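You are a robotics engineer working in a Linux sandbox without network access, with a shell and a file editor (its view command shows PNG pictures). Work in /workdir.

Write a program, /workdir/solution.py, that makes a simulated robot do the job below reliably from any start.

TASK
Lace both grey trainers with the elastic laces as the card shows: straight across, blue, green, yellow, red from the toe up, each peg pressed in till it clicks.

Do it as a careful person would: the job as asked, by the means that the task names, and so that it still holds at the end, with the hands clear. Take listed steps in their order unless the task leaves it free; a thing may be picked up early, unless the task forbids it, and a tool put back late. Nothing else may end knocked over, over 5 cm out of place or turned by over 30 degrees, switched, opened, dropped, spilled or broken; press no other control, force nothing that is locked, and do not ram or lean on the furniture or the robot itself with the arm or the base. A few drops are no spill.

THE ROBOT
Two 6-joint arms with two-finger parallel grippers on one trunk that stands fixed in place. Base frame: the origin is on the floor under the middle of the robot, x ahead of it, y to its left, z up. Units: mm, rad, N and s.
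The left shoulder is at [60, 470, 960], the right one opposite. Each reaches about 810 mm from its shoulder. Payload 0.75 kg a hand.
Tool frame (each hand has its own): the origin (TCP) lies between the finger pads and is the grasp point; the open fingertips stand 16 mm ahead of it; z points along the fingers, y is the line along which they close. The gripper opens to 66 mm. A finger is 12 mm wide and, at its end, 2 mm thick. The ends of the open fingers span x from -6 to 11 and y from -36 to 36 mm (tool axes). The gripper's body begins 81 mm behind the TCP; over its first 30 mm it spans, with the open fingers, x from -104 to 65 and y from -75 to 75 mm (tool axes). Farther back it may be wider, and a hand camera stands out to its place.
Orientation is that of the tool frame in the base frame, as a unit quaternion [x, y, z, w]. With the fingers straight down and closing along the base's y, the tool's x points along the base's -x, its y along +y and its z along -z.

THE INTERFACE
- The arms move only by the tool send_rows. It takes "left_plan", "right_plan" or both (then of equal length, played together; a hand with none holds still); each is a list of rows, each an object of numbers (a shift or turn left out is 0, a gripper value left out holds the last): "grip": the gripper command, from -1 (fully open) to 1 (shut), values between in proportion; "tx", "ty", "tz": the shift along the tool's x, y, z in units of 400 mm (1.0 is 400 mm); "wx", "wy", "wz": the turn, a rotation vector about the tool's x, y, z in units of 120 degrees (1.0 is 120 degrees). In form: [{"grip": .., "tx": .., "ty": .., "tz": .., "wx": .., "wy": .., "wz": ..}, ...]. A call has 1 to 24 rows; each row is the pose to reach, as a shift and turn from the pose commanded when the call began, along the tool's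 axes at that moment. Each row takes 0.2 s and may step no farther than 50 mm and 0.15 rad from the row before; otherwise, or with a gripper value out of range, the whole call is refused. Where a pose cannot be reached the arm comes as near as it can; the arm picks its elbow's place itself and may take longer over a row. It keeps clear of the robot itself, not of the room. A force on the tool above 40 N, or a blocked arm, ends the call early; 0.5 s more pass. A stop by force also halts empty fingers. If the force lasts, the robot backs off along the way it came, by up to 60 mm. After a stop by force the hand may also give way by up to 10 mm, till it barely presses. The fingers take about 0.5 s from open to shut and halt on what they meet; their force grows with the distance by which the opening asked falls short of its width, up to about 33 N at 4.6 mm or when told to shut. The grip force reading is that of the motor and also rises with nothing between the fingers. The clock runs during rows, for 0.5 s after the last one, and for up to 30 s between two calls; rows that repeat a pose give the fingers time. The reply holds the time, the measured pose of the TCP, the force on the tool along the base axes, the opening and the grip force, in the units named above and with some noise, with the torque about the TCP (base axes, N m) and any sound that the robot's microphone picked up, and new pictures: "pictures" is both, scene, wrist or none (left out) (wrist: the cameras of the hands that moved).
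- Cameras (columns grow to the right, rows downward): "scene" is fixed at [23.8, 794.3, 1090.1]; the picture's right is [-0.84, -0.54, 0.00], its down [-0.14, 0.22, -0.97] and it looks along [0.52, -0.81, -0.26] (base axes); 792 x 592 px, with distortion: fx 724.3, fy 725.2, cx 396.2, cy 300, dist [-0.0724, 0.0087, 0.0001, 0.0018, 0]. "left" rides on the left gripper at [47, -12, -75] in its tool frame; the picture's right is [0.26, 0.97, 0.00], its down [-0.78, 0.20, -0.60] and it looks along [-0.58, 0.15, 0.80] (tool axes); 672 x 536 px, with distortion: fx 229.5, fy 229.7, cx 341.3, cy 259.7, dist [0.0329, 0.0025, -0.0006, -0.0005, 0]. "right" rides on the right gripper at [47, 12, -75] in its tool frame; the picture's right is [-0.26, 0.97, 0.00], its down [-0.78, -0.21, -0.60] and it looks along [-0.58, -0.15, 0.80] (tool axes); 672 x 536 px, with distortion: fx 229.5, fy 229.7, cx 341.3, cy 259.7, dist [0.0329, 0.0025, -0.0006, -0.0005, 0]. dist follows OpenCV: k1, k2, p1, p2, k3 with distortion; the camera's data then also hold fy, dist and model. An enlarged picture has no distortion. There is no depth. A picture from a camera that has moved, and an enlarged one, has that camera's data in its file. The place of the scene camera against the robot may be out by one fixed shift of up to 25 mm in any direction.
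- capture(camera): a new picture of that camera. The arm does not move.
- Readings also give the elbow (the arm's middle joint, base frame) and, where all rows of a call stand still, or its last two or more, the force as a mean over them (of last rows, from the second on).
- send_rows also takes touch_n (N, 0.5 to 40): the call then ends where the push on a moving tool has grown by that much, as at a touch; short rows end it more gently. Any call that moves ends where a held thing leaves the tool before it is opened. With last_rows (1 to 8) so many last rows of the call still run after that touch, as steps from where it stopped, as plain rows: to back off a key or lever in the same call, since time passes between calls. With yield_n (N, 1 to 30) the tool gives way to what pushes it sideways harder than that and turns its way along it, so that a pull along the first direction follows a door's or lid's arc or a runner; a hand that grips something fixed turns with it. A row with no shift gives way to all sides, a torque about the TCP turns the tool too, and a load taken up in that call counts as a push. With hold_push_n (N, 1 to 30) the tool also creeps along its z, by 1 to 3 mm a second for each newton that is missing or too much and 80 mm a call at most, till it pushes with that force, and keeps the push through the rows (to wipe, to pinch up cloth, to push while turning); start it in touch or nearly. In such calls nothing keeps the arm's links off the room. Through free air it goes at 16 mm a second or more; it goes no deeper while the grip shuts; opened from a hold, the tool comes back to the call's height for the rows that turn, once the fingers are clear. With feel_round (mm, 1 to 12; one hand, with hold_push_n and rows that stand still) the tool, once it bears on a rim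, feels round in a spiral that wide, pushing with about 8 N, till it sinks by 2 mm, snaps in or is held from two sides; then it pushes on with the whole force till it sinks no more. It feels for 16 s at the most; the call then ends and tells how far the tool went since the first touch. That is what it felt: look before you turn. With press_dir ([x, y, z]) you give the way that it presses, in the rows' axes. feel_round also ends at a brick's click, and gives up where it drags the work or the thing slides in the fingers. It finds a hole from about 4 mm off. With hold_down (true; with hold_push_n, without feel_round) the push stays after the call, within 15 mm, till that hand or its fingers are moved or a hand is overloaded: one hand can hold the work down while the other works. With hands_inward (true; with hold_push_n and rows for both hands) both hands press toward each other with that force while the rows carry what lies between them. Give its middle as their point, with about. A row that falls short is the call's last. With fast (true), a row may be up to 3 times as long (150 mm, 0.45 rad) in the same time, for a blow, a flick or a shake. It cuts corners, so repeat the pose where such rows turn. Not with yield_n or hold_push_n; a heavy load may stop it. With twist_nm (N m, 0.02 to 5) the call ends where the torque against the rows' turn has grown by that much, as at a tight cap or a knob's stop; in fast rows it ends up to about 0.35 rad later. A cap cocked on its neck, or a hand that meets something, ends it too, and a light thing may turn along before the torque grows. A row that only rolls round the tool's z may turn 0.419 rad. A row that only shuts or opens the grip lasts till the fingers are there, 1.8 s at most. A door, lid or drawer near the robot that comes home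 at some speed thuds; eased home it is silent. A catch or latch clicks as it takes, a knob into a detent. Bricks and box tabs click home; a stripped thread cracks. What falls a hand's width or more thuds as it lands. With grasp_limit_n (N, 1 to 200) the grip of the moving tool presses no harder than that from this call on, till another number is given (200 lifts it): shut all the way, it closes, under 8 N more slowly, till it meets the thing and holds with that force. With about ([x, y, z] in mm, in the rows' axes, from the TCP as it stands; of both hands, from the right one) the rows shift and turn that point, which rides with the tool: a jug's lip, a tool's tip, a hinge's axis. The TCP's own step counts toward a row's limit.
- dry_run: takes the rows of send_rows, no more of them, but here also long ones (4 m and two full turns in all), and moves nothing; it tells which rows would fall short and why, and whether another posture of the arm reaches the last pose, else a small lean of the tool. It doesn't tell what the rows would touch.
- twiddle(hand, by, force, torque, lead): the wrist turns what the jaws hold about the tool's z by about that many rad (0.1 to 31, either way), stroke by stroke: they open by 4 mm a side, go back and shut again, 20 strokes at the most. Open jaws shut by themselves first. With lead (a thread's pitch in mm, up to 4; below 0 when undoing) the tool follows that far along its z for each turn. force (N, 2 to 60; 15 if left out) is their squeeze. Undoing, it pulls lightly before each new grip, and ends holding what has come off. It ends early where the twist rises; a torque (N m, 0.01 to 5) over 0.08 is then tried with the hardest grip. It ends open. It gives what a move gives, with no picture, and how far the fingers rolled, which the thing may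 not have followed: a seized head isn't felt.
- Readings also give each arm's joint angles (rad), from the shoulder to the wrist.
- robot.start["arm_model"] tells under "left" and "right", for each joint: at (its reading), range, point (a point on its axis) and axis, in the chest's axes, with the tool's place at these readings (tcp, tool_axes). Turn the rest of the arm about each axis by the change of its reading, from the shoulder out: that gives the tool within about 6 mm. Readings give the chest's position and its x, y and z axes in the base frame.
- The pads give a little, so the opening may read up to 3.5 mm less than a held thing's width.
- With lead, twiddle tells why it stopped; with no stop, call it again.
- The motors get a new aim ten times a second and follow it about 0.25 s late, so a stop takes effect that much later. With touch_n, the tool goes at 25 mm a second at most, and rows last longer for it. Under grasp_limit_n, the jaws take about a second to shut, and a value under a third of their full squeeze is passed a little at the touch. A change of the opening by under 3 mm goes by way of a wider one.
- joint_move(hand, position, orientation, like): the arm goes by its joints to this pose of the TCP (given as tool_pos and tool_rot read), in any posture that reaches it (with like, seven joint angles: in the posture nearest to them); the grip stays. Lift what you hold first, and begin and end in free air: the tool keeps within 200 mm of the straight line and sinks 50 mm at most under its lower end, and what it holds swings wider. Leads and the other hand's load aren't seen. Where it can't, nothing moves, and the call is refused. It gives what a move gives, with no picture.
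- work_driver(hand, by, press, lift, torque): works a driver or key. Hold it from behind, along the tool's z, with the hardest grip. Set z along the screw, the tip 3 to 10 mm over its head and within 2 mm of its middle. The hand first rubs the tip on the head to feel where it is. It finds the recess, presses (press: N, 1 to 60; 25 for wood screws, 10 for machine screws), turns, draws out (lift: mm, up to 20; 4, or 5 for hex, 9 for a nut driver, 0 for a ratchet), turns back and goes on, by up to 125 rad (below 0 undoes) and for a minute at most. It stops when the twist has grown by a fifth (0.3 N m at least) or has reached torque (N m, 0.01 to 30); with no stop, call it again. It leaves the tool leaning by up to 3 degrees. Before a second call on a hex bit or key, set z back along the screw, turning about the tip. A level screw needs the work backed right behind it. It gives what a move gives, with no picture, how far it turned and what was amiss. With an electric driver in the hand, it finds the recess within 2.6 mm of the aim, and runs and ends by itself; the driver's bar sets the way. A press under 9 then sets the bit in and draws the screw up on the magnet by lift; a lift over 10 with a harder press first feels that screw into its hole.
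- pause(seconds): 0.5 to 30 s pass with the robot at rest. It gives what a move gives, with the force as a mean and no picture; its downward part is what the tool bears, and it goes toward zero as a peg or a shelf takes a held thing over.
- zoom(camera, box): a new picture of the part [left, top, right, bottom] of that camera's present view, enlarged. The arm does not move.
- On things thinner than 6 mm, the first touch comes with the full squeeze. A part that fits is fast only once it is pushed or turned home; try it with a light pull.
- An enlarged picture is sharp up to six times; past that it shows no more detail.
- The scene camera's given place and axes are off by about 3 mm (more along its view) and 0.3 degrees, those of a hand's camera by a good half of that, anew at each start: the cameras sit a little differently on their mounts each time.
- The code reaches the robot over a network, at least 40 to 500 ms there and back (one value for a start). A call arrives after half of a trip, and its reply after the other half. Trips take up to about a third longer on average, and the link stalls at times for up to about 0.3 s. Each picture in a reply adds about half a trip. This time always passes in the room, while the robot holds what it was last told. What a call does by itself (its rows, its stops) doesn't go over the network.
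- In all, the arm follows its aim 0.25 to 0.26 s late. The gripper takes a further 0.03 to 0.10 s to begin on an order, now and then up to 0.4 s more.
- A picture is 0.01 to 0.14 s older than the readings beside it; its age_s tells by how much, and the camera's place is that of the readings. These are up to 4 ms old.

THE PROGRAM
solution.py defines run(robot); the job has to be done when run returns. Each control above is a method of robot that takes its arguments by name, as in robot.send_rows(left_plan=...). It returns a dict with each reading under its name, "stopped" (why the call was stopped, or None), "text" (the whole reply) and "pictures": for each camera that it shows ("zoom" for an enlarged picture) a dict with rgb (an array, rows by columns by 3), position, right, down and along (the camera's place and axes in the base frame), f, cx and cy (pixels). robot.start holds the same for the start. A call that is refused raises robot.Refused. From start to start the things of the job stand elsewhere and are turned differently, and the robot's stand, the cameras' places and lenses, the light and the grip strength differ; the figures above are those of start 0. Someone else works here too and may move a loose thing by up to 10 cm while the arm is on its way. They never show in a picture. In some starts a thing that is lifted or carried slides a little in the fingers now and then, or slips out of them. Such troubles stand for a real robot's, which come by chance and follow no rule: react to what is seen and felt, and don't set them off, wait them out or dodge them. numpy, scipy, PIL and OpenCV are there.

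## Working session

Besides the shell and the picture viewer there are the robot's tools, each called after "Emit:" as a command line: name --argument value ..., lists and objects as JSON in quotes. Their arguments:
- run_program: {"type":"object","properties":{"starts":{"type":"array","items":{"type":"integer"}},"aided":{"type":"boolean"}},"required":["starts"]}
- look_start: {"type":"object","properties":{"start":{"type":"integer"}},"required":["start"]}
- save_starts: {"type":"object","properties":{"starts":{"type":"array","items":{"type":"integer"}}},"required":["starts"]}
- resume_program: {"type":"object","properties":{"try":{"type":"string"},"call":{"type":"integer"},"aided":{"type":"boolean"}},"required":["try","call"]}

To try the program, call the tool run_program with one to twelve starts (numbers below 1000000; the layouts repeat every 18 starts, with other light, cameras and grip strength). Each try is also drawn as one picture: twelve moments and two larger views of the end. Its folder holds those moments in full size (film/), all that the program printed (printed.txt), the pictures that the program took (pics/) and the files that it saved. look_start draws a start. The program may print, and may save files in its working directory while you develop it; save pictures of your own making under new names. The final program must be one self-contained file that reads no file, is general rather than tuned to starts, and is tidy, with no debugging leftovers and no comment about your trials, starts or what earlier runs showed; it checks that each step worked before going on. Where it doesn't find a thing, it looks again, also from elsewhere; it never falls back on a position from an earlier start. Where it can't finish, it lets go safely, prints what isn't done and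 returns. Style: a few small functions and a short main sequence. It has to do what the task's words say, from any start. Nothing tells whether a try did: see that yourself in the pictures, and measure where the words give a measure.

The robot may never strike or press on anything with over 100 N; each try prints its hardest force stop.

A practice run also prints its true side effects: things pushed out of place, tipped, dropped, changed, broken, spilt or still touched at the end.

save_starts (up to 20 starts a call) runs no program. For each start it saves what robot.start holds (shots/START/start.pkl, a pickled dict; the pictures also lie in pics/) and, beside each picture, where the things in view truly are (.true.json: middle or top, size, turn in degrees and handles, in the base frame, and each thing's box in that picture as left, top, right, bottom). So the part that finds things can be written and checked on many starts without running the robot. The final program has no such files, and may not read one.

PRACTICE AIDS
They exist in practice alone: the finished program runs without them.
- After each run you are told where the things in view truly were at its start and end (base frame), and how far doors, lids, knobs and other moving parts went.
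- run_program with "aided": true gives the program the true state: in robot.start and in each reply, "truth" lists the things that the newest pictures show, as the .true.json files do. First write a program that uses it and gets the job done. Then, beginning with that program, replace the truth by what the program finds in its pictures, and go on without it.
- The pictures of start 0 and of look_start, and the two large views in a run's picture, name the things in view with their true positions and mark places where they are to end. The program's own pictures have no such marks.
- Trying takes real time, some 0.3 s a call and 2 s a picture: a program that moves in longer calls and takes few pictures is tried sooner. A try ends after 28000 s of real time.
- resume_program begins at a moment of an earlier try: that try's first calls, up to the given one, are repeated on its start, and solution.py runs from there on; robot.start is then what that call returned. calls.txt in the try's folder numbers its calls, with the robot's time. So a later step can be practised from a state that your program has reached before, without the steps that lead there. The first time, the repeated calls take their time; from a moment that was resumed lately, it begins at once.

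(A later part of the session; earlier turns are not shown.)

```bash
cd /workdir && cat src/c_shoe.py src/d_bench.py
```

```text
# A left shoe's eyelets, pair by pair from the toe, outer one first (x to the toe, y to the left), and their axes.
EYELET_HEIGHT = 78.6
EYELETS = np.array([[37.2, 25.6, -6.7], [37.2, -25.7, -6.8], [12.2, 27.5, -1.7], [12.4, -27.3, -1.8],
                    [-12.5, 28.6, 3.2], [-12.0, -28.55, 2.9], [-37.55, 29.75, 7.8], [-36.9, -29.9, 6.8]])
EYELET_AXES = unit([[.32, -.04, .95], [.32, .03, .95], [.22, .12, .97], [.21, -.14, .97],
                    [.26, .2, .945], [.22, -.25, .94], [.19, .36, .91], [.14, -.53, .84]])
HOLE = 2.25
# Cross-sections of a shoe from heel to toe: place, half width, and height against the middle of the eyelets.
SECTIONS = np.array([[-156, 0, 5], [-148, 24, 12], [-130, 36, 10], [-100, 42, 8], [-60, 44, 11], [-37, 45, 7.3], [37, 53, -7],
                     [60, 53, -14], [90, 47, -20], [108, 36, -27], [126, 0, -45]])


def fit_disc(grey, centre, shape):
    """The ellipse that bounds a dark disc in a lighter ring, or None."""
    radii = np.linspace(0.3, 1.7, 29)
    for _ in range(3):
        spokes = CIRCLE @ shape.T
        profile = sample(grey, centre + radii[:, None] * spokes[:, None])
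        dark, light = np.median(profile[:, :4]), np.median(profile[:, 19:27], axis=1)
        if np.percentile(light, 15) < 1.45 * dark:
            return None
        level = (dark + np.minimum(light, np.median(light))) / 2
        k, j = np.maximum((profile > level[:, None]).argmax(1), 1), np.arange(len(CIRCLE))
        r = radii[k - 1] + 0.05 * np.clip((level - profile[j, k - 1]) / (profile[j, k] - profile[j, k - 1] + 1e-6), 0, 1)
        centre, (a, b), t = cv2.fitEllipse((centre + r[:, None] * spokes).astype(np.float32))
        if not 0.5 < a <= b < 200:
            return None
        centre, shape = np.array(centre), about(UP, np.radians(t))[:2, :2] * [a / 2, b / 2]
    return (centre, shape) if r.std() < 0.05 + 0.25 / a else None


def dark_discs(rgb, radius):
    """The dark discs of about this radius (pixels): their middles and radii, and the ratio of blue to red round them."""
    colour = rgb.astype(np.float32)
    grey = cv2.GaussianBlur(colour.mean(2), (0, 0), 0.6) + 8
    found = []
    for level in np.geomspace(16, 150, 18):
        _, labels, stats, centres = cv2.connectedComponentsWithStats((grey < level).astype(np.uint8), connectivity=4)
        area = stats[:, 4]
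        for i in np.flatnonzero((area > 0.4 * radius ** 2) & (area < 9 * radius ** 2) & (area > 0.4 * stats[:, 2] * stats[:, 3])):
            x, y, w, h = stats[i, :4]
            if i == 0 or any(norm(centres[i] - c) < max(2, min(w, h) / 2) for c, _ in found):
                continue
            spread, axes = np.linalg.eigh(np.cov(np.argwhere(labels[y:y + h, x:x + w] == i)[:, ::-1].T, bias=True) + np.eye(2) / 12)
            if spread[0] > 0.06 * spread[1] and area[i] > 0.88 * 4 * np.pi * np.sqrt(spread.prod()):
                found += filter(None, [fit_disc(grey, centres[i], axes * 2 * np.sqrt(spread))])
    around = [np.median(sample(colour, c + 3.0 * CIRCLE @ shape.T), axis=0) for c, shape in found]
    return np.array([[*c, np.linalg.norm(shape, 2), b / (r + 1)] for (c, shape), (r, _, b) in zip(found, around)]).reshape(-1, 4)


def holes(view, X):
    """The pixels of the holes that a picture shows at about the height of a point, and which of them lie in something grey."""
    if 'holes' not in view.maps:
        discs = dark_discs(view.rgb, HOLE * view.scale(X))
        size = discs[:, 2] / HOLE / view.scale(view.at_height(discs[:, :2], X[2]))
        discs = discs[(size > 0.6) & (size < 1.7)]
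        view.maps['holes'] = discs[:, :2], discs[:, 3] > 0.7
    return view.maps['holes']


def heads(view, colour, X):
    """The pixels of the pegs' heads that a picture shows at about the distance of a point."""
    k = view.scale(X)
    fill = cv2.GaussianBlur(solid(view, colour, k), (0, 0), 3.5 * k)
    return np.argwhere((fill == cv2.dilate(fill, disc(5 * k))) & (fill > 0.52))[:8, ::-1].astype(float)


def flat(X):
    return X[..., :2] @ [1, 1j]


def pair_of(colour):
    """The numbers of a lace's outer and inner eyelet."""
    return 2 * COLOURS.index(colour) + np.arange(2)


class Shoe:
    def __init__(self, sign, p, R):
        self.sign, self.p, self.R, self.clicked = sign, np.array(p, float), R, np.zeros(8, bool)

    def eyelets(self):
        return self.p + (EYELETS * [1, self.sign, 1]) @ self.R.T

    def axes(self):
        return (EYELET_AXES * [1, self.sign, 1]) @ self.R.T

    def marks(self):
        """The empty eyelets, and the heads of the pegs in the others."""
        return self.eyelets() + HEAD * self.axes() * self.clicked[:, None]

    def seat(self, k):
        """The pose of a peg that is home in an eyelet."""
        eyelets, axis = self.eyelets(), self.axes()[k]
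        return Peg(eyelets[k] + HEAD * axis, -axis, across(eyelets[k ^ 1] - eyelets[k], axis))

    def holds(self, peg, k):
        """Whether a peg has its pin in an eyelet, clicked or not."""
        seat = self.seat(k)
        tip = (peg.centre + PIN_TIP * peg.axis * np.sign(peg.axis @ seat.axis) - seat.centre) @ seat.axes()
        return tip[2] > HEAD + 1.5 and norm(tip[:2]) < 3.5 + 0.2 * (tip[2] - HEAD) and norm(peg.centre - seat.centre) < 8

    def above(self, X, margin=0.0):
        """How far points are above the shoe and its laces, grown sideways by a margin."""
        along, aside, z = np.moveaxis((X - self.p) @ self.R, -1, 0)
        tongue = (np.abs(aside) + margin < 16) & (np.abs(along + 5) < 50)
        x, y = along - np.clip(along, -margin, margin), np.maximum(np.abs(aside) - margin, 0)
        half, top = (np.interp(x, SECTIONS[:, 0], SECTIONS[:, k]) for k in (1, 2))
        above = z + EYELET_HEIGHT + 12 * tongue - (top + EYELET_HEIGHT) * np.maximum(1 - ((y + 0.01) / (half + 0.001)) ** 6, 0) ** 0.2
        for k in np.flatnonzero(self.clicked):
            x, y, top = (EYELETS[k] + HEAD * EYELET_AXES[k]) * [1, self.sign, 1]
            over_peg = np.hypot(along - x, aside - y) < 7.5 + margin
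            over_cord = self.clicked[k ^ 1] & (margin > 2) & (np.abs(along - x) < 4 + margin) & (np.abs(aside) < abs(y))
            above = np.where(over_peg | over_cord, np.minimum(above, z - top - 5 - 2 * over_peg), above)
        return above

    def match(self, view, within):
        """The numbers and pixels of the marks that show near where they are expected."""
        marks, found = self.marks(), {}
        for k in np.flatnonzero(view.shows(marks, 4 * view.scale(self.p)) & ~(self.clicked & behind_fingers(view, marks))):
            if self.clicked[k]:
                peg, area = track_peg(view, COLOURS[k // 2], self.seat(k))
                near = view.pixels(peg.centre[None])[:int(area < 30)]
            else:
                near = holes(view, self.p)[0]
            near = near[norm(near - view.pixels(marks[k])) < within * view.scale(marks[k])]
            if len(near) == 1:
                found[k] = near[0]
        return np.array(list(found), int), np.reshape(list(found.values()), (-1, 2))

    def search(self, view):
        """All full patterns of marks in a picture: for each, its middle and its marks' numbers and pixels."""
        (seen, grey), marks = holes(view, self.p), self.marks()
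        seen = [heads(view, COLOURS[k // 2], marks[k]) if self.clicked[k] else seen[grey] for k in range(8)]
        P = [np.r_[flat(view.at_height(uv, mark[2])), 1e6] for uv, mark in zip(seen, marks)]
        M, guesses, patterns = flat(marks), [], []
        for k in (0, 2, 4, 6):
            outer, inner = grid(P[k], P[k + 1])
            ratio = (outer - inner) / (M[k] - M[k + 1])
            ok = (np.abs(np.abs(ratio) - 1) < 0.2) & (np.abs(np.angle(ratio)) < 1.2)
            guesses += [[np.abs(points - guess) for points, guess in zip(P, a + r * (M - M[k]))] for a, r in zip(outer[ok], ratio[ok])]
        for misses in sorted(guesses, key=lambda misses: sum(min(miss.min(), 7) for miss in misses)):
            ks = np.flatnonzero([miss.min() < 7 for miss in misses])
            middle = np.mean([P[k][misses[k].argmin()] - M[k] for k in ks]) + flat(self.p)
            if len(ks) >= (5 if self.clicked[ks].any() else 7) and all(abs(middle - other) > 60 for other, _, _ in patterns):
                patterns.append((middle, ks, np.array([seen[k][misses[k].argmin()] for k in ks])))
        return patterns

    def fit(self, sights, shift, spin, rough=False):
        """Slide and turn the shoe on the table so that its marks lie where pictures show them; gives how many of them do."""
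        model = self.marks() - self.p
        blur = np.concatenate([0.25 + 0.3 * self.clicked[ks] for _, ks, _ in sights])[:, None]

        def misses(x):
            marks = self.p + [*x[:2], 0] + model @ about(UP, x[2]).T
            return np.vstack([(view.pixels(marks[ks]) - seen) / view.scale(self.p) for view, ks, seen in sights])
        x = np.zeros(3)
        for loss in ('linear',) if rough else ('soft_l1', 'cauchy'):
            x = least_squares(lambda x: np.r_[(misses(x) / blur).ravel(), x / [shift, shift, spin]], x, x_scale=[1, 1, 0.01], loss=loss, f_scale=2.5).x
        good = (norm(misses(x)) < 1.5).sum()
        say('  shoe', [list(map(int, ks)) for _, ks, _ in sights], x[:2], np.degrees(x[2]).round(1), norm(misses(x)), level=2)  #dbg
        if rough or good >= 2:
            self.p, self.R = self.p + [*x[:2], 0], about(UP, x[2]) @ self.R
        return good

    def follow(self, views):
        """Keep up with small shifts of the shoe; gives how many marks bear its pose out."""
        return self.fit([(view, *self.match(view, 6)) for view in views], 3, 0.02)


def bearing_to(a, b):
    return np.arctan2(b[1] - a[1], b[0] - a[0])


def view_pose(arm, X, distance, lean, side=0.0, roll=0.0):
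    """Joint angles that put a point in plain view. The hand leans back to its shoulder, or so far to the side of it."""
    back = leaning(lean + np.arange(0.01, 0.7, 0.08), bearing_to(X, arm.shoulder) + arm.sign * side)
    R = frame(-back, -UP) @ about(UP, arm.sign * roll)
    q = arm.joints(X - apply(R, [15 - 0.12 * (distance - 100), 0, distance]), R)
    return next(iter(q[arm.room(q) > 0.1]), None)


def parked(arm):
    return arm.joints(np.array([340, arm.sign * 430, 1000.0]), frame(-leaning(0.3, np.pi), -X_AXIS))


def find_shoes(arms):
    """The left and the right shoe."""
    shoes = []
    for x, y in ((470, 80), (400, 80), (540, 80), (440, 170), (440, 0), (520, 170), (520, 0), (340, 80)):
        for arm in arms:
            X = np.array([x, arm.sign * y, TABLE + EYELET_HEIGHT])
            arm.swing(view_pose(arm, X, 200, 0.2, 0.3))
            view = arm.zoom(X, 140)
            arm.swing(parked(arm))
            for _, ks, seen in Shoe(1, X, np.eye(3)).search(view):
                shoe = Shoe(1, X, np.eye(3))
                shoe.fit([(view, ks, seen)], 300, 1, rough=True)
                if all(norm(shoe.p - other.p) > 80 for other in shoes):
                    shoes.append(shoe)
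            if len(shoes) == 2:
                shoes.sort(key=lambda shoe: -shoe.p[1])
                shoes[1].sign = -1
                return shoes
    raise Failed('the two shoes were not found')


def fit_arm(arm, shoe, sights):
    """Fit the joints' offsets, the camera's seat and the shoe's pose to pictures of the eyelets; gives each picture's miss (mm)."""
    def misses(x):
        arm.offsets, arm.mount, shoe.p, shoe.R = np.r_[0, x[:5]], x[5:11], x[11:14], turn(x[14:])
        return [(arm.place(view).pixels(shoe.eyelets()[ks]) - seen).ravel() / view.scale(shoe.p) for view, ks, seen in sights]

    def weighed(x):
        usual = np.r_[x[:11], x[13] - TABLE - EYELET_HEIGHT, x[14:16]] / [.006, .006, .04, .04, .04, 1.5, 1.5, 1.5, .003, .003, .003, 0.2, .01, .01]
        return np.r_[np.concatenate(misses(x)) / 0.15, usual]
    x = np.r_[arm.offsets[1:], arm.mount, shoe.p, turn_of(shoe.R)]
    left = misses(least_squares(weighed, x, x_scale='jac', loss='soft_l1', f_scale=2, max_nfev=15).x)
    arm.note(arm.reply)
    return np.array([np.sqrt(np.mean(miss ** 2)) for miss in left])


def calibrate(bench):
    """Look at the eyelets from many sides, to learn where the hand truly is."""
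    arm, shoe, sights = bench.arm, bench.shoe, []
    arm.open_to(66)
    for lean, side, roll, distance in ((.35, 0, 0, 120), (.4, -.6, 0, 90), (.45, -.3, -1.5, 100), (.6, -.5, np.pi, 100), (.4, -.9, np.pi, 60),
                                       (.5, .8, 0, 110), (.45, .3, 1.5, 70), (.75, .6, np.pi, 70), (.5, 1.0, np.pi, 110), (.7, -.5, np.pi, 60)):
        q = view_pose(arm, shoe.p, distance, lean, side, roll)
        if q is None or bench.crowding(*arm.pose(q), 66, 5) + arm.near_stand(*arm.pose(q)) > 0:
            continue
        bench.travel(q)
        view = arm.zoom(shoe.p, 65)
        found = [pattern[1:] for pattern in shoe.search(view) if abs(pattern[0] - flat(shoe.p)) < 70]
        ks, seen = found[0] if found else shoe.match(view, 5 if len(sights) >= 4 else 0)
        if len(ks) >= 4:
            sights.append((view, ks, seen))
            misses = fit_arm(arm, shoe, sights)
    while len(sights) >= 5 and misses.max() > 0.45:
        sights.pop(misses.argmax())
        misses = fit_arm(arm, shoe, sights)
    say('calibrated', arm.side, len(sights), misses.max().round(2), shoe.p)  #dbg
    if len(sights) < 5:
        raise Failed('the eyelets were not seen well enough')


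BOARD = np.array([75.0, 55.0, 12.0])
BOARD_HOLES = np.array([x + y for x in (-54, -18, 18, 54) for y in (31j, -31j)])
OPENING = 21.0


def hand_points(width):
    """Points on the outside of the hand at an opening, in the tool's axes."""
    back, edge, face, finger = grid([0, 2.5, 5, 8, 12, 17, 24, 33, 45, 58], [-1, 0, 1], [0, 1], [-1, 1])
    fingers = np.c_[TIP[0] + edge * (5 + 0.36 * back), finger * (width / 2 + face * (2 + 0.27 * back)), TIP[2] - back]
    body = [grid([-22, 22], [-width / 2 - 32, width / 2 + 32], [-46]), grid([-30, 0, 30], [-75, -38, 0, 38, 75], [-81]),
            grid([48, 66], [-22, 22], [-70]), grid([-104, -70], [-24, 24], [-100]), grid([-100], [-24, 24], [-135]),
            grid([-45, 45], [-45, 45], [-150, -215])]
    return np.vstack([fingers] + [np.transpose(part) for part in body])


class Bench:
    """An arm at work on a shoe, and what it knows of the room round them."""

    def __init__(self, arm, shoe, other):
        self.arm, self.shoe, self.other, self.middle = arm, shoe, other, (shoe.p + other.p) / 2
        self.shoes, self.board, self.board_score, self.loose, self.clutter, self.views = (shoe, other), None, 0, {}, [], []
        self.calibration, self.focus, self.held, self.taken_at, self.tried = None, shoe.p, None, None, []

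    def beside_shoe(self, x, y):
        return np.stack(np.broadcast_arrays(self.middle[0] + x, self.middle[1] + self.arm.sign * (y + 82), TABLE), -1)

    def on_board(self, X, margin=0.0):
        if self.board is None:
            return np.zeros(X.shape[:-1], bool)
        return np.max(np.abs((X - self.board[0]) @ self.board[1])[..., :2] - BOARD[:2], axis=-1) < margin

    def floor(self, X, margin=-6.0):
        return TABLE + BOARD[2] * self.on_board(X, margin)

    def above(self, X, margin=0.0):
        """How far points are above the table, the board and the shoes."""
        return np.min([X[..., 2] - self.floor(X, margin + 2)] + [shoe.above(X, margin) for shoe in self.shoes], axis=0)

    def unknown(self, X):
        """How high things may stand: the card behind the toes and other work to the sides, beyond the lace in hand."""
        ahead, aside = np.abs(X - self.middle)[..., 1], np.abs(self.focus - self.middle)[1]
        card = np.clip(2.6 * (X[..., 0] - max(self.middle[0] + 150, self.focus[0] + 25)), 0, 215)
        return np.maximum(card, np.clip(1.3 * (ahead - max(385, aside + 25)), 0, 170))

    def crowding(self, p, R, width=OPENING, margin=0.0):
        """By how much the hand at these poses comes too near to something (mm)."""
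        points = hand_points(width)
        need = margin + 0.07 * (TIP[2] - points[:, 2])
        X = p[..., None, :] + points @ inverse(R)
        return np.maximum(need - np.minimum(self.above(X, need), X[..., 2] - TABLE - self.unknown(X)), 0).max(-1)

    def travel(self, goal):
        """Go to a posture by a way that is high enough, also for a lace that hangs from the hand."""
        arm, hanging = self.arm, 0 if self.held is None else 88
        for height in TABLE + np.array([0, 70, 110, 140, 170, 200, 235, 270]):
            first, last = arm.raised(arm.q, height), arm.raised(goal, height)
            p, R = arm.pose(np.linspace(first, last, 25))
            if (self.crowding(p, R, arm.width, 18) + arm.near_stand(p, R)).max() == 0 and self.above(p + R @ TIP, 25).min() > hanging:
                break
        for q, fast in ((first, False), (last, not hanging), (goal, False)):
            if np.abs(q - arm.q).max() > 0.02 or q is goal and last is not goal:
                arm.swing(q, fast)

    def views_of(self, X, distance, radius, count):
        """Pictures of a point from different sides, none of them from behind a shoe."""
        arm, views = self.arm, []
        lean, side, roll = grid(np.arange(0.02, 0.9, 0.12), np.arange(-2.0, 2.1, 0.4) + np.random.uniform(-0.2, 0.2), [-0.8, 0, 0.8])
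        R = frame(-leaning(lean, bearing_to(X, arm.shoulder) + side), leaning(np.pi / 2, bearing_to(X, arm.shoulder) + roll))
        p = X - R @ [15 - 0.12 * (distance - 100) + 45 * (self.held is not None), 0, distance]
        q, eyes = arm.joints(p, R), p + R @ arm.eye[0]
        rays = unit(eyes - X)
        blocked = (self.above(X + np.arange(25, 130, 10)[:, None, None] * rays) < 6).any(0)
        cost = 100 * (arm.room(q) < 0.1) + 30 * arm.near_stand(p, R) + 10 * self.crowding(p, R, 66, 18) + 10 * blocked + 2 * angle(rays, UP) + np.random.uniform(0, 0.4, len(q))
        for _ in range(count):
            i = np.argmin(cost + 0.3 * np.abs(q - arm.q).max(1))
            if cost[i] >= 100:
                raise Failed('a place cannot be looked at')
            self.travel(q[i])
            views.append(arm.zoom(X, radius))
            cost = cost + 25 * np.maximum(0.6 - angle(rays, rays[i]), 0)
        return views

    def find_shoe(self, sure=True):
        """Look for the shoe where it was, and then round about."""
        shoe = self.shoe
        for x, y, radius in ((0, 0, 90), (0, 0, 150), (50, 60, 130), (-60, 60, 130), (-60, -50, 130), (50, -50, 130)):
            view = self.views_of(shoe.p + [x, self.arm.sign * y, 0], 1.2 * radius + 30, radius, 1)[0]
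            found = [pattern for pattern in shoe.search(view) if abs(pattern[0] - flat(self.other.p)) > 60 and abs(pattern[0] - flat(shoe.p)) < 140]
            if found:
                shoe.fit([(view, *found[0][1:])], 300, 1, rough=True)
                if not sure or shoe.follow([view] if radius < 100 else self.views_of(shoe.p, 130, 75, 2)) >= 4:
                    return
        raise Failed('the shoe was not found')

    def find_board(self, view):
        """The board beside the shoe is known by its four pairs of holes, and by its like shade from end to end. The best sight counts."""
        X = self.beside_shoe(0, 160) + BOARD[2] * UP
        P = flat(view.at_height(holes(view, X)[0], X[2]))
        a, b, row = grid(P, P, BOARD_HOLES[::2].real)
        way, strips = (a - b) / 62.5j, np.transpose(grid([-64, 0, 64], np.arange(-40, 41, 10), [0]))
        ok = (np.abs(np.abs(way) - 1) < 0.14) & (np.abs(np.angle(way)) < 0.6)
        for pair, way, row in zip((a + b)[ok] / 2, way[ok] / np.abs(way[ok]), row[ok]):
            middle = pair - row * way
            p, R = np.array([middle.real, middle.imag, X[2]]), about(UP, np.angle(way))
            shades = np.median(np.log(sample(view.rgb, view.pixels(p + strips @ R.T)).mean(1) + 10).reshape(3, -1), axis=1)
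            score = (np.abs((middle + way * BOARD_HOLES)[:, None] - P).min(1) < 5.5).sum() - min(np.ptp(shades), 0.9)
            if score > self.board_score:
                self.board, self.board_score = (p, R), score
        say('board', round(self.board_score, 2), self.board and self.board[0] - self.shoe.p, level=2)  #dbg

    def landed(self, view, uv):
        """Where the rays of these pixels come to the height of a lace that lies on something."""
        X = view.p + np.arange(60, 700, 2.0)[:, None, None] * view.rays(uv)
        return X[(self.above(X) < 6).argmax(0), np.arange(len(uv))]

    def sightings(self, view, colour):
        """Patches of a colour that may be a loose lace, the likeliest first, each as a few points."""
        mask = cv2.morphologyEx((tint(view, colour) > 0.3).astype(np.uint8), cv2.MORPH_CLOSE, np.ones((9, 9)))
        _, labels, stats, _ = cv2.connectedComponentsWithStats(mask)
        found = []
        for i in np.flatnonzero(stats[1:, 4] > 25)[:40] + 1:
            uv = np.argwhere(labels == i)[:, ::-1]
            X = self.landed(view, uv[::len(uv) // 40 + 1])
            middle, length = (X.min(0) + X.max(0)) / 2, norm(X[:, None] - X).max()
            area, (ahead, aside, _) = len(uv) / view.scale(middle) ** 2, middle - self.shoe.p
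            if 60 < area < 1100 and -270 < ahead < 235 and -200 < self.arm.sign * aside < 680 and not (norm(middle - self.other.p) < 70):
                found.append((abs(length - LACES[colour][0] - 12), X))
        return [X for _, X in sorted(found, key=lambda f: f[0])]

    def doubt(self, X, colour):
        """0 where this side's laces mostly lie, 1 far out among other things, 2 where the other shoe's lace may still lie."""
        y = X[:, 1].mean()
        if self.arm.sign * (y - self.shoe.p[1]) < -60 and not self.other.clicked[pair_of(colour)].any():
            return 2
        return int(abs(y - self.middle[1]) > 385)

    def overlook(self, X, radius, count=1):
        """Pictures from high above a point, or none where it can't be reached."""
        self.focus = self.shoe.p
        self.arm.open_to(66)
        with suppress(Failed):
            return self.views_of(X, 230, radius, count)
        return []

    def survey(self):
        """Look over the table, part by part; yields the pictures."""
        for x, y in ((-10, 160), (-20, 300), (-130, 170), (120, 170), (-30, 75), (130, 320), (-120, 320), (0, 0), (-40, -85), (150, -40), (-170, -40),
                     (-80, 450), (80, 450), (-80, 570), (80, 570)):
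            yield from self.overlook(self.beside_shoe(x, y), 170)

    def pegs_in(self, views, colour, X):
        """The pegs of a colour that lie round a point, the best fits first; the heads of other laces there are noted too."""
        heights = TABLE, TABLE + (115 if min(norm(X - shoe.p) for shoe in self.shoes) < 170 else 60)
        places = {each: head_places(views, each, X, 64, heights) for each in LACES}
        fits = sorted((fit_peg(views, colour, centre, self.floor(centre)) for centre in places[colour]), key=lambda fit: fit[1])
        pegs = []
        for peg, area in fits:
            if area < 45 and all(norm(peg.centre - other.centre) > 8 for other in pegs):
                pegs.append(peg)
        others = [centre for centre in sum(places.values(), []) if self.above(centre) > 0 and all(norm(centre - peg.centre) > 8 for peg in pegs)]
        self.views, self.clutter = views, others + [peg.centre for peg in pegs]
        say(' see', colour, [describe(self, peg) for peg in pegs], len(self.clutter))  #dbg
        KEEP[-1]['pegs'] = KEEP[-2]['pegs'] = [(peg.centre, peg.axis, peg.cord) for peg in pegs]  #dbg
        return pegs

    def inspect(self, colour, X):
        """The pegs of a colour round a point, as seen from close by."""
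        self.focus = X
        self.arm.open_to(66)
        views = self.views_of(X, 105, 62, 2)
        if norm(X - self.shoe.p) < 70 and self.shoe.follow(views) < 3:
            self.find_shoe()
        return self.pegs_in(views, colour, X)

    def places(self, colour):
        """Where to look for a lace: in its eyelets once it is begun; else where it was last seen, then all over the table."""
        if self.shoe.clicked[pair_of(colour)].any():
            for _ in range(2):
                yield self.shoe.marks()[pair_of(colour)]
            return
        if colour in self.loose:
            yield self.loose.pop(colour)
        doubtful = []
        for view in self.survey():
            for X in self.sightings(view, colour)[:3]:
                if not self.doubt(X, colour):
                    yield X
                elif all(norm(X.mean(0) - other.mean(0)) > 25 for other in doubtful):
                    doubtful.append(X)
        for X in sorted(doubtful, key=lambda X: self.doubt(X, colour)):
            views = self.overlook(X.mean(0), 75, 2)
            if views and len(self.pegs_in(views, colour, X.mean(0))) > 1:
                yield X

    def find_lace(self, colour):
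        """The pegs of this side's lace of a colour."""
        for X in self.places(colour):
            with suppress(Failed):
                pegs = self.inspect(colour, (X.min(0) + X.max(0)) / 2)
                if len(pegs) == 1:
                    pegs = max(self.inspect(colour, pegs[0].centre + 25 * pegs[0].cord * [1, 1, 0]), pegs, key=len)
                if pegs:
                    self.loose[colour] = np.linspace(pegs[0].centre, pegs[:2][-1].centre, 8)
                    return pegs[:2]
        raise Failed('the lace was not found')

    def look_round(self):
        """Note where the board and the laces lie."""
        self.board_score = 5
        for count, view in enumerate(self.survey()):
            self.find_board(view)
            for colour in LACES:
                for X in self.sightings(view, colour)[:1]:
                    if colour not in self.loose and not self.doubt(X, colour) and abs(norm(X[:, None] - X).max() - LACES[colour][0] - 12) < 18:
                        self.loose[colour] = X
            if len(self.loose) == len(LACES) and self.board_score > 6 or count == 5:
                break
        say('survey', count, {c: (X.mean(0) - self.shoe.p)[:2].round() for c, X in self.loose.items()}, level=2)  #dbg

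    def get_ready(self):
        """Calibrate the arm on the shoe, which is sought anew if that fails."""
        try:
            calibrate(self)
        except Failed:
            self.arm.offsets, self.arm.mount = np.zeros((2, 6))
            self.shoe.p, self.shoe.R = np.r_[self.shoe.p[:2], TABLE + EYELET_HEIGHT], frame(UP, self.shoe.R[:, 0])
            self.find_shoe(sure=False)
            raise
        self.calibration = self.arm.offsets, self.arm.mount

    def take_over(self):
        """Use the calibration that was made on this shoe."""
        self.arm.offsets, self.arm.mount = self.calibration
        self.arm.note(self.arm.reply)

    def withdraw(self):
        """Take the arm out of the other one's way."""
        self.focus = self.shoe.p
        if np.abs(self.arm.q - parked(self.arm)).max() > 0.1:
            retry(lambda: self.travel(parked(self.arm)))
```

```bash
cd /workdir && cat src/e_plan.py
```

```text
LIFT = 12.0


def strain(arm, p, R):
    """A cost for poses near or past the limits of the reach."""
    room = arm.room(arm.joints(p, R))
    return np.where(room < 0, 1000, 8 * np.maximum(0.15 - room, 0) + 3 * arm.near_stand(p, R))


def pose_cost(bench, p, R, width=OPENING):
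    cost = strain(bench.arm, p, R)
    cost[cost < 100] += 1.5 * bench.crowding(p[cost < 100], R[cost < 100], width)
    return cost


def gripping(peg, roll, slant, flip):
    """Tool poses that pinch a peg's head: roll round its axis from the cord, slant from its axis, and the camera's side."""
    axes = peg.axes() @ about(UP, roll) @ about(Y_AXIS, slant)
    R = axes @ about(UP, np.pi * flip)
    return peg.centre + 2.2 * R[..., 2] - 0.8 * peg.axis * np.asarray(slant < 1.7)[..., None] - R @ TIP, R


def usable(bench, peg, p, R, cost):
    """The cheapest of some grips for a peg: their poses, the peg's poses in the hand, and their costs."""
    cost = cost + pose_cost(bench, p, R)
    cost[cost < 12] += pose_cost(bench, (p - 28 * R[..., 2])[cost < 12], R[cost < 12])
    fingers = p[:, None] + hand_points(OPENING)[:84] @ inverse(R)
    for centre in bench.clutter:
        cost += 2 * np.maximum(7.5 - norm(fingers - centre).min(1), 0)
    for centre, before in bench.tried:
        cost += 3 * (norm(centre - peg.centre) < 8) * np.maximum(1 - norm(turn_of(before.T @ R)), 0)
    keep = np.argsort(cost)[:min((cost < 12).sum(), 200)]
    return p[keep], R[keep], peg.seen_from(p, R)[keep], cost[keep]


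def head_grips(bench, peg):
    """Grips on a peg's head. A finger that comes down on the cord rolls the peg."""
    roll, slant, flip = grid(np.radians(np.arange(-180, 180, 10)), np.radians(np.arange(5, 180, 10)), [0, 1])
    rolled = np.where(np.abs(roll) < 2.5, roll - np.clip(roll, -1.05, 1.05), 0)
    cost = np.interp(np.degrees(np.abs(roll)), [0, 50, 90, 110, 140, 160, 180], [0, 0, 1.2, 6, 6, 0.5, 0.3])
    return usable(bench, Peg(peg.centre, peg.axis, about(peg.axis, rolled) @ peg.cord), *gripping(peg, roll, slant, flip), cost)


def cord_grips(bench, colour, peg):
    """Grips on the cord near a peg."""
    piece = cord_piece(bench.views, colour, peg)
    piece.centre[2] -= np.clip(bench.above(piece.centre) - 4, -3, 2.5)
    roll, slant, flip = grid(np.radians(np.arange(-50, 51, 10)), np.radians(np.arange(30, 151, 10)), [0, 1])
    return usable(bench, peg, *gripping(piece, np.pi + roll, slant, flip), 2 * roll ** 2)


def by_cord(held):
    return norm(held.centre - TIP) > 12


def carrying(held, goal):
    """The tool pose that brings a held peg to a goal."""
    R = goal.axes() @ inverse(held.axes())
    return goal.centre - apply(R, held.centre), R


def goal_costs(bench, held, goals, costs, width):
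    """For each held peg, the whole cost of bringing it to each of some goals."""
    p, R = carrying(held[:, None], goals)
    costs = np.broadcast_to(costs, p.shape[:2]) + strain(bench.arm, p + 25 * UP, R)
    total = np.full(costs.shape, 1000.0)
    total[costs < 50] = costs[costs < 50] + pose_cost(bench, p[costs < 50], R[costs < 50], width)
    return total


def seatings(bench, held, k):
    """Poses in which a peg may be pressed into an eyelet, and their costs for each held peg. A free end is kept off the laces nearer the toe."""
    seat = bench.shoe.seat(k)
    spin, tilt = grid(np.radians(np.arange(-60, 61, 10)), [0, 1, 2, 3, 4])
    tilts = 0.1 * np.array([[0, 0, 0], [1, 0, 0], [-1, 0, 0], [0, 1, 0], [0, -1, 0]])[tilt] @ seat.axes().T
    R = turn(tilts) @ about(seat.axis, spin)
    goals = Peg(seat.centre + HEAD * (seat.axis - R @ seat.axis), R @ seat.axis, R @ seat.cord)
    usual = 0.5 if bench.shoe.clicked[k ^ 1] else np.where((goals.cord - seat.cord) @ bench.shoe.R[:, 0] > 0, 0.3, 0.6)
    slant, viewed = np.degrees([angle(held.axis, UP), angle(held.axis, held.centre - bench.arm.eye[0])])
    awkward = (1.5 * (held.axis[:, 0] > 0.3) + np.interp(slant, [58, 66, 75, 85, 95, 115, 125], [0, 0.3, 2, 4, 7, 14, 100])
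               + np.interp(viewed, [10, 20, 28, 72, 85, 100, 112], [4, 1, 0, 0, 2, 2, 0]))
    return goals, goal_costs(bench, held, goals, awkward[:, None] + (spin / usual) ** 2 + 2.5 * (tilt > 0), 15)


def table_lies(bench, colour, k):
    """Poses in which a peg may be laid down beside the shoe so that it is easy to grip for lacing, and their costs."""
    x, y, bearing, hand = grid([-150, -110, -45, -10, 25, 100], [120, 150, 180, 210, 250], np.radians(np.arange(0, 360, 30)), [-1, 1])
    axis, cord = leaning(np.pi / 2, bearing), leaning(np.pi / 2, bearing + hand * np.pi / 2)
    middle = bench.beside_shoe(x, y)
    reach = middle[:, None] + np.array([-42, 0, 42, 0, 0])[:, None] * cord[:, None] + np.array([0, 0, 0, -20, 20])[:, None] * axis[:, None]
    on = bench.on_board(reach, -4).all(1)
    lies = Peg(middle - 30 * cord + (HEAD + 1.5 + BOARD[2] * on[:, None]) * UP, axis, cord)
    others = np.vstack([bench.shoe.p] + [X for other, X in bench.loose.items() if other != colour])
    cost = 20 * (~on & bench.on_board(reach, 8).any(1)) + np.maximum(30 - cKDTree(others[:, :2]).query(reach[..., :2])[0].min(1), 0) / 2
    side = bench.arm.sign * (1 if k % 2 else -1)
    wanted = hand == -side
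    taken = Peg(lies.centre + 60 * cord * ~wanted[:, None], axis, np.where(wanted[:, None], cord, -cord))
    p, R = gripping(taken, np.pi / 2 * side, np.radians(50), 0)
    cost = cost + 1.0 * ~wanted + 2 * pose_cost(bench, p, R) + 2 * strain(bench.arm, p - 50 * R[..., 2], R) + norm(middle - bench.beside_shoe(-20, 150)) / 200
    keep = np.concatenate([np.flatnonzero(kind)[np.argsort(cost[kind])[:45]] for kind in (wanted, ~wanted)])
    return lies[keep], cost[keep]


def flap_lies(bench, k):
    """Poses in which a peg may be laid down on the shoe next to its eyelet, best with the pin toward the heel, and their costs."""
    seat = bench.shoe.seat(k)
    pitch, spin, roll = grid(np.radians(np.arange(10, 121, 15)), [-0.6, -0.3, 0, 0.3, 0.6], [-0.8, -0.4, 0, 0.4, 0.8])
    R = about(UP, spin) @ about(bench.shoe.R[:, 1], pitch) @ about(seat.axis, roll)
    centre = seat.centre + np.outer(np.interp(pitch, [0, 1.0, 1.6], [10, 4, 2.5]), UP) + 2 * seat.cord
    return Peg(centre, R @ seat.axis, R @ seat.cord), (np.abs(pitch - 1.1) + np.abs(spin) + 0.6 * np.abs(roll)) * 3


def layings(bench, held, colour, k):
    """Poses in which a peg may be laid down for a better grip, and their costs for each held peg."""
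    goals, costs = flap_lies(bench, k) if bench.shoe.clicked[k ^ 1] else table_lies(bench, colour, k)
    return goals, goal_costs(bench, held, goals, costs, OPENING)


def straight(arm, start, held, goal):
    """Whether the hand can carry a peg straight from a pose to just above a goal."""
    p, R = carrying(held, goal)
    return arm.smooth(arm.line(start, (p + LIFT * UP, R), 5))


def best_goal(bench, goals, costs, limit, near=True):
    """The cheapest goal for the peg in the hand; near, it is one that the hand can go straight to, and with little turning."""
    arm = bench.arm
    turning = norm(turn_of(carrying(bench.held, goals)[1] @ arm.R.T))
    for i in np.argsort(costs[0] + 1.5 * near * turning):
        if costs[0, i] < limit and (not near or straight(arm, (arm.p, arm.R), bench.held, goals[i])):
            return goals[i]
    say('  no goal', costs.min().round(1), limit, arm.q)  #dbg
    raise Failed('the peg sits too badly in the hand')


def choose(bench, colour, pegs, k):
    """Which peg to take and by which pose, how it will sit in the hand, and whether it can go straight to its eyelet."""
    heads, plans = [(peg, *head_grips(bench, peg)) for peg in pegs], []
    for direct, handicap, options in ((True, 0, heads), (False, 5, heads), (False, 11, ((peg, *cord_grips(bench, colour, peg)) for peg in pegs))):
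        if plans and min(plan[0] for plan in plans) < handicap:
            break
        for peg, p, R, held, cost in options:
            if not len(cost):
                continue
            goals, further = seatings(bench, held, k) if direct else layings(bench, held, colour, k)
            total = cost + further.min(1) + handicap
            for i in np.argsort(total)[:40]:
                if not bench.shoe.clicked[k ^ 1] or straight(bench.arm, (p[i] + LIFT * UP, R[i]), held[i], goals[further[i].argmin()]):
                    plans.append((total[i], peg, (p[i], R[i]), held[i], direct))
                    say('  plan', handicap, cost[i].round(1), further[i].min().round(1), describe_grip(bench, peg, R[i]), level=2)  #dbg
                    break
    if not plans or min(plan[0] for plan in plans) > 40:
        raise NoGrip('no grip on the lace can be reached')
    return min(plans, key=lambda plan: plan[0])[1:]
```

```bash
cd /workdir && cat src/f_act.py src/g_main.py exp.py exp_common.py
```

```text
ATTEMPTS, TIME_LIMIT = 14, 6000


def pick(bench, colour, peg, p, R, held):
    """Pinch a peg's head or its cord, after a last look at it, and lift it a little."""
    arm = bench.arm
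    back = max(b for b in (25, 32, 40) if b == 25 or arm.room(arm.joints(p - b * R[:, 2], R)) > 0)
    arm.open_to(OPENING)
    bench.travel(arm.joints(p - back * R[:, 2], R))
    seen, area = track_peg(arm.zoom(peg.centre, 22), colour, peg)
    say('  track', seen.centre - peg.centre, round(area), level=2)  #dbg
    if area > 45 or norm(seen.centre - peg.centre) > 6:
        raise Failed('the lace has moved')
    p = p + seen.centre - peg.centre
    arm.go(p - 12 * R[:, 2], R, 10, 1.0, R[:, 2])
    arm.go(p, R, 3, 1.5)
    miss = arm.miss(p, R) @ R
    if abs(miss[1]) > 3:
        say('  at', miss)  #dbg
        raise Failed('something is in the way of a finger')
    arm.open_to(0)
    say('  at', miss, arm.count, 'width', arm.width, level=2)  #dbg
    if not (1 < arm.width < 5 if by_cord(held) else 8.5 < arm.width < 13):
        raise Failed('the grip missed the peg')
    bench.held, bench.taken_at = Peg(held.centre - miss * [1, 0, 1], held.axis, held.cord), (p, R)
    arm.go(p + LIFT * UP, R, 5)


def check_hold(bench, colour):
    """See how the peg sits in the hand; gives the picture."""
    arm, held = bench.arm, bench.held
    view = arm.zoom(arm.p + arm.R @ (held.centre + [4, 0, 8]), 36)
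    bench.held, area = held_peg(view, colour, held)
    say('  held', bench.held.centre, 'was', held.centre[::2], np.degrees([np.arctan2(-h.axis[0], h.axis[2]) for h in (bench.held, held)] + [angle(bench.held.cord, held.cord)]).round(), round(area), arm.width, versus(arm, colour, bench.held.moved(arm.p, arm.R)), level=2)  #dbg
    KEEP[-1]['held'] = bench.held.centre, bench.held.axis, bench.held.cord  #dbg
    if arm.width < 8.5 or area > 40:
        bench.held = held
        raise Failed('the peg has slipped')
    return view


def trail(goal, colour):
    """The way to a goal on which a lace's hanging end is set down first, where its cord is to point: shifts from the goal."""
    way = np.array([[0.76, 1.0], [0.61, 0.58], [0.4, 0.25], [0.16, 0.05], [0, 0]]) * LACES[colour][0]
    return way @ [unit(goal.cord * [1, 1, 0]), UP]


def hover(bench, goal, shift):
    """The posture that holds the peg so far from a goal, or as near to that as the reach allows."""
    p, R = carrying(bench.held, goal)
    return bench.arm.raised(bench.arm.joints(p + shift - 0.1 * UP, R), p[2] + shift[2])


def seating(bench, k, near=True):
    """The pose in which to press the held peg in; the more grips have been tried, the worse a one will do."""
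    return best_goal(bench, *seatings(bench, bench.held[None], k), 8 + 2 * len(bench.tried), near)


def trail_in(bench, colour, goal, way):
    """Carry a hanging lace to a goal along its trail, and note where it will lie."""
    bench.travel(hover(bench, goal, way[0] + 8 * UP))
    bench.loose[colour] = np.linspace(goal.centre, goal.centre + 60 * unit(way[0] * [1, 1, 0]), 8)
    for shift in way[1:]:
        bench.arm.swing(hover(bench, goal, shift), False)


def to_camera(bench, goal):
    """The way across a held peg's axis toward the hand's camera, with the peg at a goal."""
    return across(carrying(bench.held, goal)[1] @ (bench.arm.eye[0] - bench.held.centre), goal.axis)


def press(arm, p, R, up):
    """Come down a line toward a pose and push along it, harder step by step; gives whether something clicked."""
    clicks, height, trim = arm.clicks, 11, np.zeros(3)
    arm.go(p + height * up, R, 3, 0.6, up)
    trace = [(arm.miss(p, R) @ frame(up, R[:, 2])).round(1).tolist(), arm.count]  #dbg
    for force, goal in ((0, 6), (0, 3.5), (2, 0), (5, 0), (8, 0), (11, 0), (14, 0), (16, 0)):
        goal = goal or height - 2
        arm.follow(arm.joints(p + trim + (goal + np.array([[1.5], [0]])) * up, R), -force * up)
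        height = arm.miss(p, R) @ up
        drift = arm.miss(p, R) - height * up
        trace.append((arm.miss(p, R) @ frame(up, R[:, 2])).round(1).tolist())  #dbg
        LOG.append((len(KEEP), arm.side, force, arm.q, arm.backward(*arm.aim), arm.reply[arm.side + '_contact_force'], up, arm.reply.get('truth')))  #dbg
        if arm.clicks > clicks or norm(drift) > 4 or height < -4 or force >= 8 and height > 7.2:
            break
        trim = -0.5 * drift
    felt = np.array(arm.reply[arm.side + '_contact_force']) @ frame(up, R[:, 2]) // 1  #dbg
    arm.follow([arm.q] * 2)
    say('  press', force, str(trace).replace(',', ''), felt, arm.clicks > clicks)  #dbg
    return arm.clicks > clicks


def press_in(bench, colour, k):
    """Bring the held peg home in an eyelet. A pin that has gone in without a click is left there, as it may lift the shoe."""
    arm, shoe = bench.arm, bench.shoe
    if not shoe.clicked[k ^ 1]:
        bench.find_shoe()
        check_hold(bench, colour)
        trail_in(bench, colour, seating(bench, k, False), trail(shoe.seat(k), colour) + 15 * UP)
    for aside in (0.3, 1.3, -1.0, 2.2):
        goal = seating(bench, k)
        p, R = carrying(bench.held, goal)
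        arm.go(p + LIFT * UP - 7 * to_camera(bench, goal), R, 6, 2.0)
        shoe.follow([check_hold(bench, colour)])
        goal = seating(bench, k)
        say('  seat', k, np.degrees([np.arcsin((goal.cord - shoe.seat(k).cord) @ shoe.R[:, 0]), angle(goal.axis, shoe.seat(k).axis)]).round(), aside, level=2)  #dbg
        p, R = carrying(bench.held, goal)
        if press(arm, p + aside * to_camera(bench, goal), R, -goal.axis):
            shoe.clicked[k], bench.held = True, None
            return
        check_hold(bench, colour)
        say('  stall', bench.held.moved(arm.p, arm.R).nudged(np.zeros(6)).seen_from(shoe.seat(k).centre, shoe.seat(k).axes()).centre, level=2)  #dbg
        if shoe.holds(bench.held.moved(arm.p, arm.R), k):
            bench.held = None
            raise Failed('the peg stands in the eyelet without a click')
        arm.go(p - LIFT * goal.axis, R, 4)
    raise Failed('the peg did not find the eyelet')


def tamp(bench, peg, k):
    """Push on a peg that stands in an eyelet, with the tips of the shut fingers."""
    arm, seat = bench.arm, bench.shoe.seat(k)
    slant, bearing, flip = grid(np.arange(0, 1.1, 0.12), np.arange(0, 6.2, 0.2), [0, 1])
    R = seat.axes() @ about(UP, bearing) @ about(X_AXIS, slant) @ about(UP, np.pi * flip)
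    aside = peg.centre - seat.centre
    p = seat.centre + aside - (HEAD + aside @ seat.axis) * seat.axis - R @ TIP
    cost = pose_cost(bench, p, R, 0) + strain(arm, p - 30 * seat.axis, R) + 3 * slant + 0.3 * np.abs(arm.joints(p, R) - arm.q).max(1) + np.random.uniform(0, 0.5, len(p))
    if cost.min() > 20:
        raise Failed('the peg cannot be pushed')
    p, R = p[cost.argmin()], R[cost.argmin()]
    say(' tamp', k, cost.min().round(1), np.degrees(slant[cost.argmin()]).round(), aside @ seat.axes())  #dbg
    arm.open_to(0)
    bench.travel(arm.joints(p - 30 * seat.axis, R))
    try:
        bench.shoe.clicked[k] = press(arm, p, R, -seat.axis)
    finally:
        arm.swing(arm.raised(arm.q, arm.p[2] + 50), False)


def lay_down(bench, colour, k):
    """Put the held peg down where it can be gripped better, or else where it was taken from."""
    begun, goal = bench.shoe.clicked[k ^ 1], bench.held.moved(bench.taken_at[0] + 3 * UP, bench.taken_at[1])
    with suppress(Failed):
        goal = best_goal(bench, *layings(bench, bench.held[None], colour, k), 30, begun)
    say(' lay', describe(bench, goal))  #dbg
    p, R = carrying(bench.held, goal)
    if begun:
        bench.arm.go(p + LIFT * UP, R, 6)
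    else:
        trail_in(bench, colour, goal, trail(goal, colour) + 8 * UP)
    bench.arm.go(p, R, 3)


def let_go(bench, colour, k):
    """Lay down what is still held, open the fingers and draw back. A peg that may be in the eyelet is not pulled at."""
    arm = bench.arm
    with suppress(Failed):
        if bench.held is None or norm(arm.p + arm.R @ bench.held.centre - bench.shoe.seat(k).centre) < 7:
            pass
        elif arm.width > 1:
            lay_down(bench, colour, k)
        else:
            bench.loose[colour] = np.array([[*arm.p[:2], TABLE + 6 + min(arm.p[2] - TABLE - bench.above(arm.p), 80)]])
    bench.held = None
    if arm.width < OPENING + 2:
        arm.open_to(OPENING - 2)
        with suppress(Failed):
            arm.swing(arm.raised(arm.q, arm.p[2] + 30), False)


def note_home(shoe, colour, pegs, tamped):
    """Bring up to date which pegs of a lace are home: they have clicked or have been tamped, and are seen there. Gives the others."""
    free = list(pegs)
    for k in pair_of(colour):
        seat = shoe.seat(k)
        peg = min(pegs, key=lambda peg: norm(peg.centre - seat.centre))
        off = norm(peg.centre - seat.centre)
        if off < 8: say('  seated', k, shoe.clicked[k], peg.seen_from(seat.centre, seat.axes()).centre, np.degrees(angle(peg.axis, seat.axis)).round(), level=2)  #dbg
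        if off < (7.0 if shoe.clicked[k] else 2.0 * (k in tamped)):
            shoe.clicked[k] = True
            free.remove(peg)
        elif len(pegs) == 2:
            shoe.clicked[k] = False
    return free


def take(bench, colour, pegs, k):
    """Take a peg, and press it into an eyelet or else lay it down so that it can be next time."""
    peg, (p, R), held, direct = choose(bench, colour, pegs, k)
    say(' take', k, 'cord' if by_cord(held) else direct, describe_grip(bench, peg, R), bench.arm.side)  #dbg
    bench.tried.append((peg.centre, R))
    try:
        pick(bench, colour, peg, p, R, held)
        if direct:
            press_in(bench, colour, k)
            bench.tried = []
        elif not by_cord(held):
            check_hold(bench, colour)
    except Failed as trouble:  #dbg
        say(' FAILED', trouble); trouble.said = True; raise  #dbg
    finally:
        let_go(bench, colour, k)


def lace(team, colour):
    """Bring both pegs of a lace home; gives whether they are seen there. An arm alone begins at the inner eyelet; a helper takes that one last."""
    pair, tamped, finishers = pair_of(colour), [], team[::-1]
    clicked = team[0].shoe.clicked
    for bench in team:
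        bench.tried = []
    for _ in range(ATTEMPTS):
        bench = finishers[0] if clicked[pair].sum() == 1 else team[0]
        if bench.arm.reply['time_s'] > TIME_LIMIT and not clicked[pair].all():
            break
        for other in team:
            if other is not bench:
                other.withdraw()
        bench.take_over()
        try:
            free = note_home(bench.shoe, colour, bench.find_lace(colour), tamped)
            if clicked[pair].all():
                return True
            todo = [k for k in (pair if len(team) > 1 else pair[::-1]) if not clicked[k]]
            standing = [(peg, k) for peg in free for k in todo if bench.shoe.holds(peg, k) and tamped.count(k) < 4]
            if standing:
                tamped.append(standing[0][1])
                tamp(bench, *standing[0])
            elif bench is team[0] or len(todo) == 1:
                take(bench, colour, free, todo[0])
        except Failed as trouble:
            if not hasattr(trouble, 'said'): say(' FAILED', trouble)  #dbg
            if isinstance(trouble, NoGrip) and not clicked[pair].any():
                bench.look_round()
            elif bench is finishers[0] and clicked[pair].any() and (isinstance(trouble, NoGrip) or len(bench.tried) > 3):
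                finishers.reverse()
    return False


def with_helper(own, other):
    """The benches for a shoe: that of its own arm, and one for the other arm if that is as near to the inner eyelets."""
    inner = own.shoe.eyelets()[1::2].mean(0)
    if norm(inner - other.arm.shoulder) > norm(inner - own.arm.shoulder) + 20:
        return [own]
    helper = Bench(other.arm, copy(own.shoe), other.shoe)
    with suppress(Failed):
        retry(helper.get_ready, 2)
        OUT['helper'] = dict(offsets=helper.arm.offsets, mount=helper.arm.mount, p=helper.shoe.p, R=helper.shoe.R, eye=helper.arm.eye)  #dbg
    helper.withdraw()
    return [own, helper] if helper.calibration else [own]


def prepare(robot):
    """Find the shoes, calibrate each arm on its shoe and look over its side of the table; gives the benches for each shoe."""
    arms = [Arm(robot, side) for side in ('left', 'right')]
    for arm in arms:
        retry(lambda: arm.swing(parked(arm)))
    shoes = retry(lambda: find_shoes(arms))
    left, right = Bench(arms[0], *shoes), Bench(arms[1], *shoes[::-1])
    for bench in left, right:
        retry(bench.get_ready)
        OUT[bench.arm.side] = dict(offsets=bench.arm.offsets, mount=bench.arm.mount, p=bench.shoe.p, R=bench.shoe.R, eye=bench.arm.eye)  #dbg
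        bench.look_round()
        bench.withdraw()
    return {'left': with_helper(left, right), 'right': with_helper(right, left)}


def run(robot):
    """Lace both shoes from the toe up, then go over all the laces once more."""
    done = {(side, colour): False for colour in COLOURS for side in ('left', 'right')}
    try:
        teams = prepare(robot)
        for side, colour in 2 * list(done):
            done[side, colour] = lace(teams[side], colour)
            say('LACE', side, colour, int(done[side, colour]))  #dbg
            for bench in teams[side]:
                bench.withdraw()
    except Failed as trouble:
        print('Stopped:', trouble)
    for side, colour in done:
        if not done[side, colour]:
            print('Not done: the %s lace of the %s shoe' % (colour, side))

OUT = {}
main = run
class TimeUp(Exception): pass
_lace_find = Bench.find_lace
def _capped(self, colour):
    if CLOCK[0] > 2200: raise TimeUp()
    return _lace_find(self, colour)
Bench.find_lace = _capped
def run(robot):
    t0 = time.process_time(); LEVEL[0] = 0
    try: main(Watch(robot))
    except TimeUp: print('time cap')
    except Exception: say(traceback.format_exc()[-700:], level=0)
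    finally: dump(out=OUT); print('cpu', round(time.process_time() - t0))

import pickle, time, sys, traceback
np.set_printoptions(suppress=True, linewidth=200, precision=1)
KEEP, LOG, LINES, CLOCK, LEVEL = [], [], [], [0.0], [1]
def say(*a, level=1):
    line = '%.0f #%d ' % (CLOCK[0], len(KEEP)) + ' '.join(str(x) for x in a)
    LINES.append(line)
    if level <= LEVEL[0]: print(line)
def stop_text(reply):
    keys = tuple(k + ':' for k in reply)
    return [l[:150] for l in reply['text'].split('\n') if not l.startswith(keys) or l.startswith('stopped') or 'measured one' in l or 'out of reach' in l]
def describe(bench, peg):
    q = peg.seen_from(bench.shoe.p, bench.shoe.R); s = [1, bench.arm.sign, 1]
    return '(%.0f %.0f %.0f|%.1f %.1f %.1f|%.1f %.1f %.1f)' % (*(q.centre * s), *(q.axis * s), *(q.cord * s))
def describe_grip(bench, peg, R):
    z = peg.axes().T @ R[:, 2]
    return 'roll %.0f slant %.0f flip %d lean %.0f' % (np.degrees(np.arctan2(z[1], z[0])), np.degrees(np.arccos(z[2])), R[:, 0] @ peg.axis > 0, np.degrees(angle(-R[:, 2], UP)))
def keeping(f):
    def g(self, *a, **k):
        v = f(self, *a, **k)
        fr = sys._getframe(1); names = []
        while fr and len(names) < 3: names.append(fr.f_code.co_name); fr = fr.f_back
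        KEEP.append(dict(by=names, side=self.side, p=v.p, R=v.R, tool=v.tool, q=v.q, armq=self.q, width=self.width, args=a, time=self.reply['time_s']))
        return v
    return g
Arm.zoom = keeping(Arm.zoom)
def noting(f):
    def g(self, reply):
        CLOCK[0] = max(CLOCK[0], reply['time_s']); return f(self, reply)
    return g
Arm.note = noting(Arm.note)
def dump(**more):
    pickle.dump(dict(views=KEEP, moves=LOG, **more), open('log.pkl', 'wb')); open('log.txt', 'w').write('\n'.join(LINES) + '\n')
def revive(robot, run, side):
    n = run.split('start')[1]; d = pickle.load(open(f'/workdir/runs/{run}/log.pkl', 'rb')); o = d['out'][side]
    robot.start.setdefault('arm_model', pickle.load(open(f'/workdir/shots/{int(n)}/start.pkl', 'rb'))['arm_model'])
    A = Arm(robot, side); A.offsets, A.mount = o['offsets'], o['mount']; A.note(A.reply)
    shoe = Shoe(A.sign, o['p'], o['R']); other = Shoe(-A.sign, o['p'] - [0, 170 * A.sign, 0], o['R'])
    A.grip = 1.0 if A.width < 13 else 1 - A.width / 33
    return Bench(A, shoe, [shoe, other][::A.sign]), d
TRUTH = [None]
def versus(arm, colour, peg):
    t = [t for t in TRUTH[0] or [] if t['name'] == colour + ' lace peg' and norm(t['centre'] - peg.centre) < 12]
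    if not t: return ''
    t = t[0]; return 'true %s tilt %d/%d' % (np.array(t['centre']) - peg.centre - 4 * peg.axis, t.get('tilt', 0), np.degrees(angle(-peg.axis, UP)))
class Watch:
    def __init__(s, robot): s.robot = robot
    def __getattr__(s, k): return getattr(s.robot, k)
    def zoom(s, **k):
        r = s.robot.zoom(**k); TRUTH[0] = r.get('truth'); return r
```

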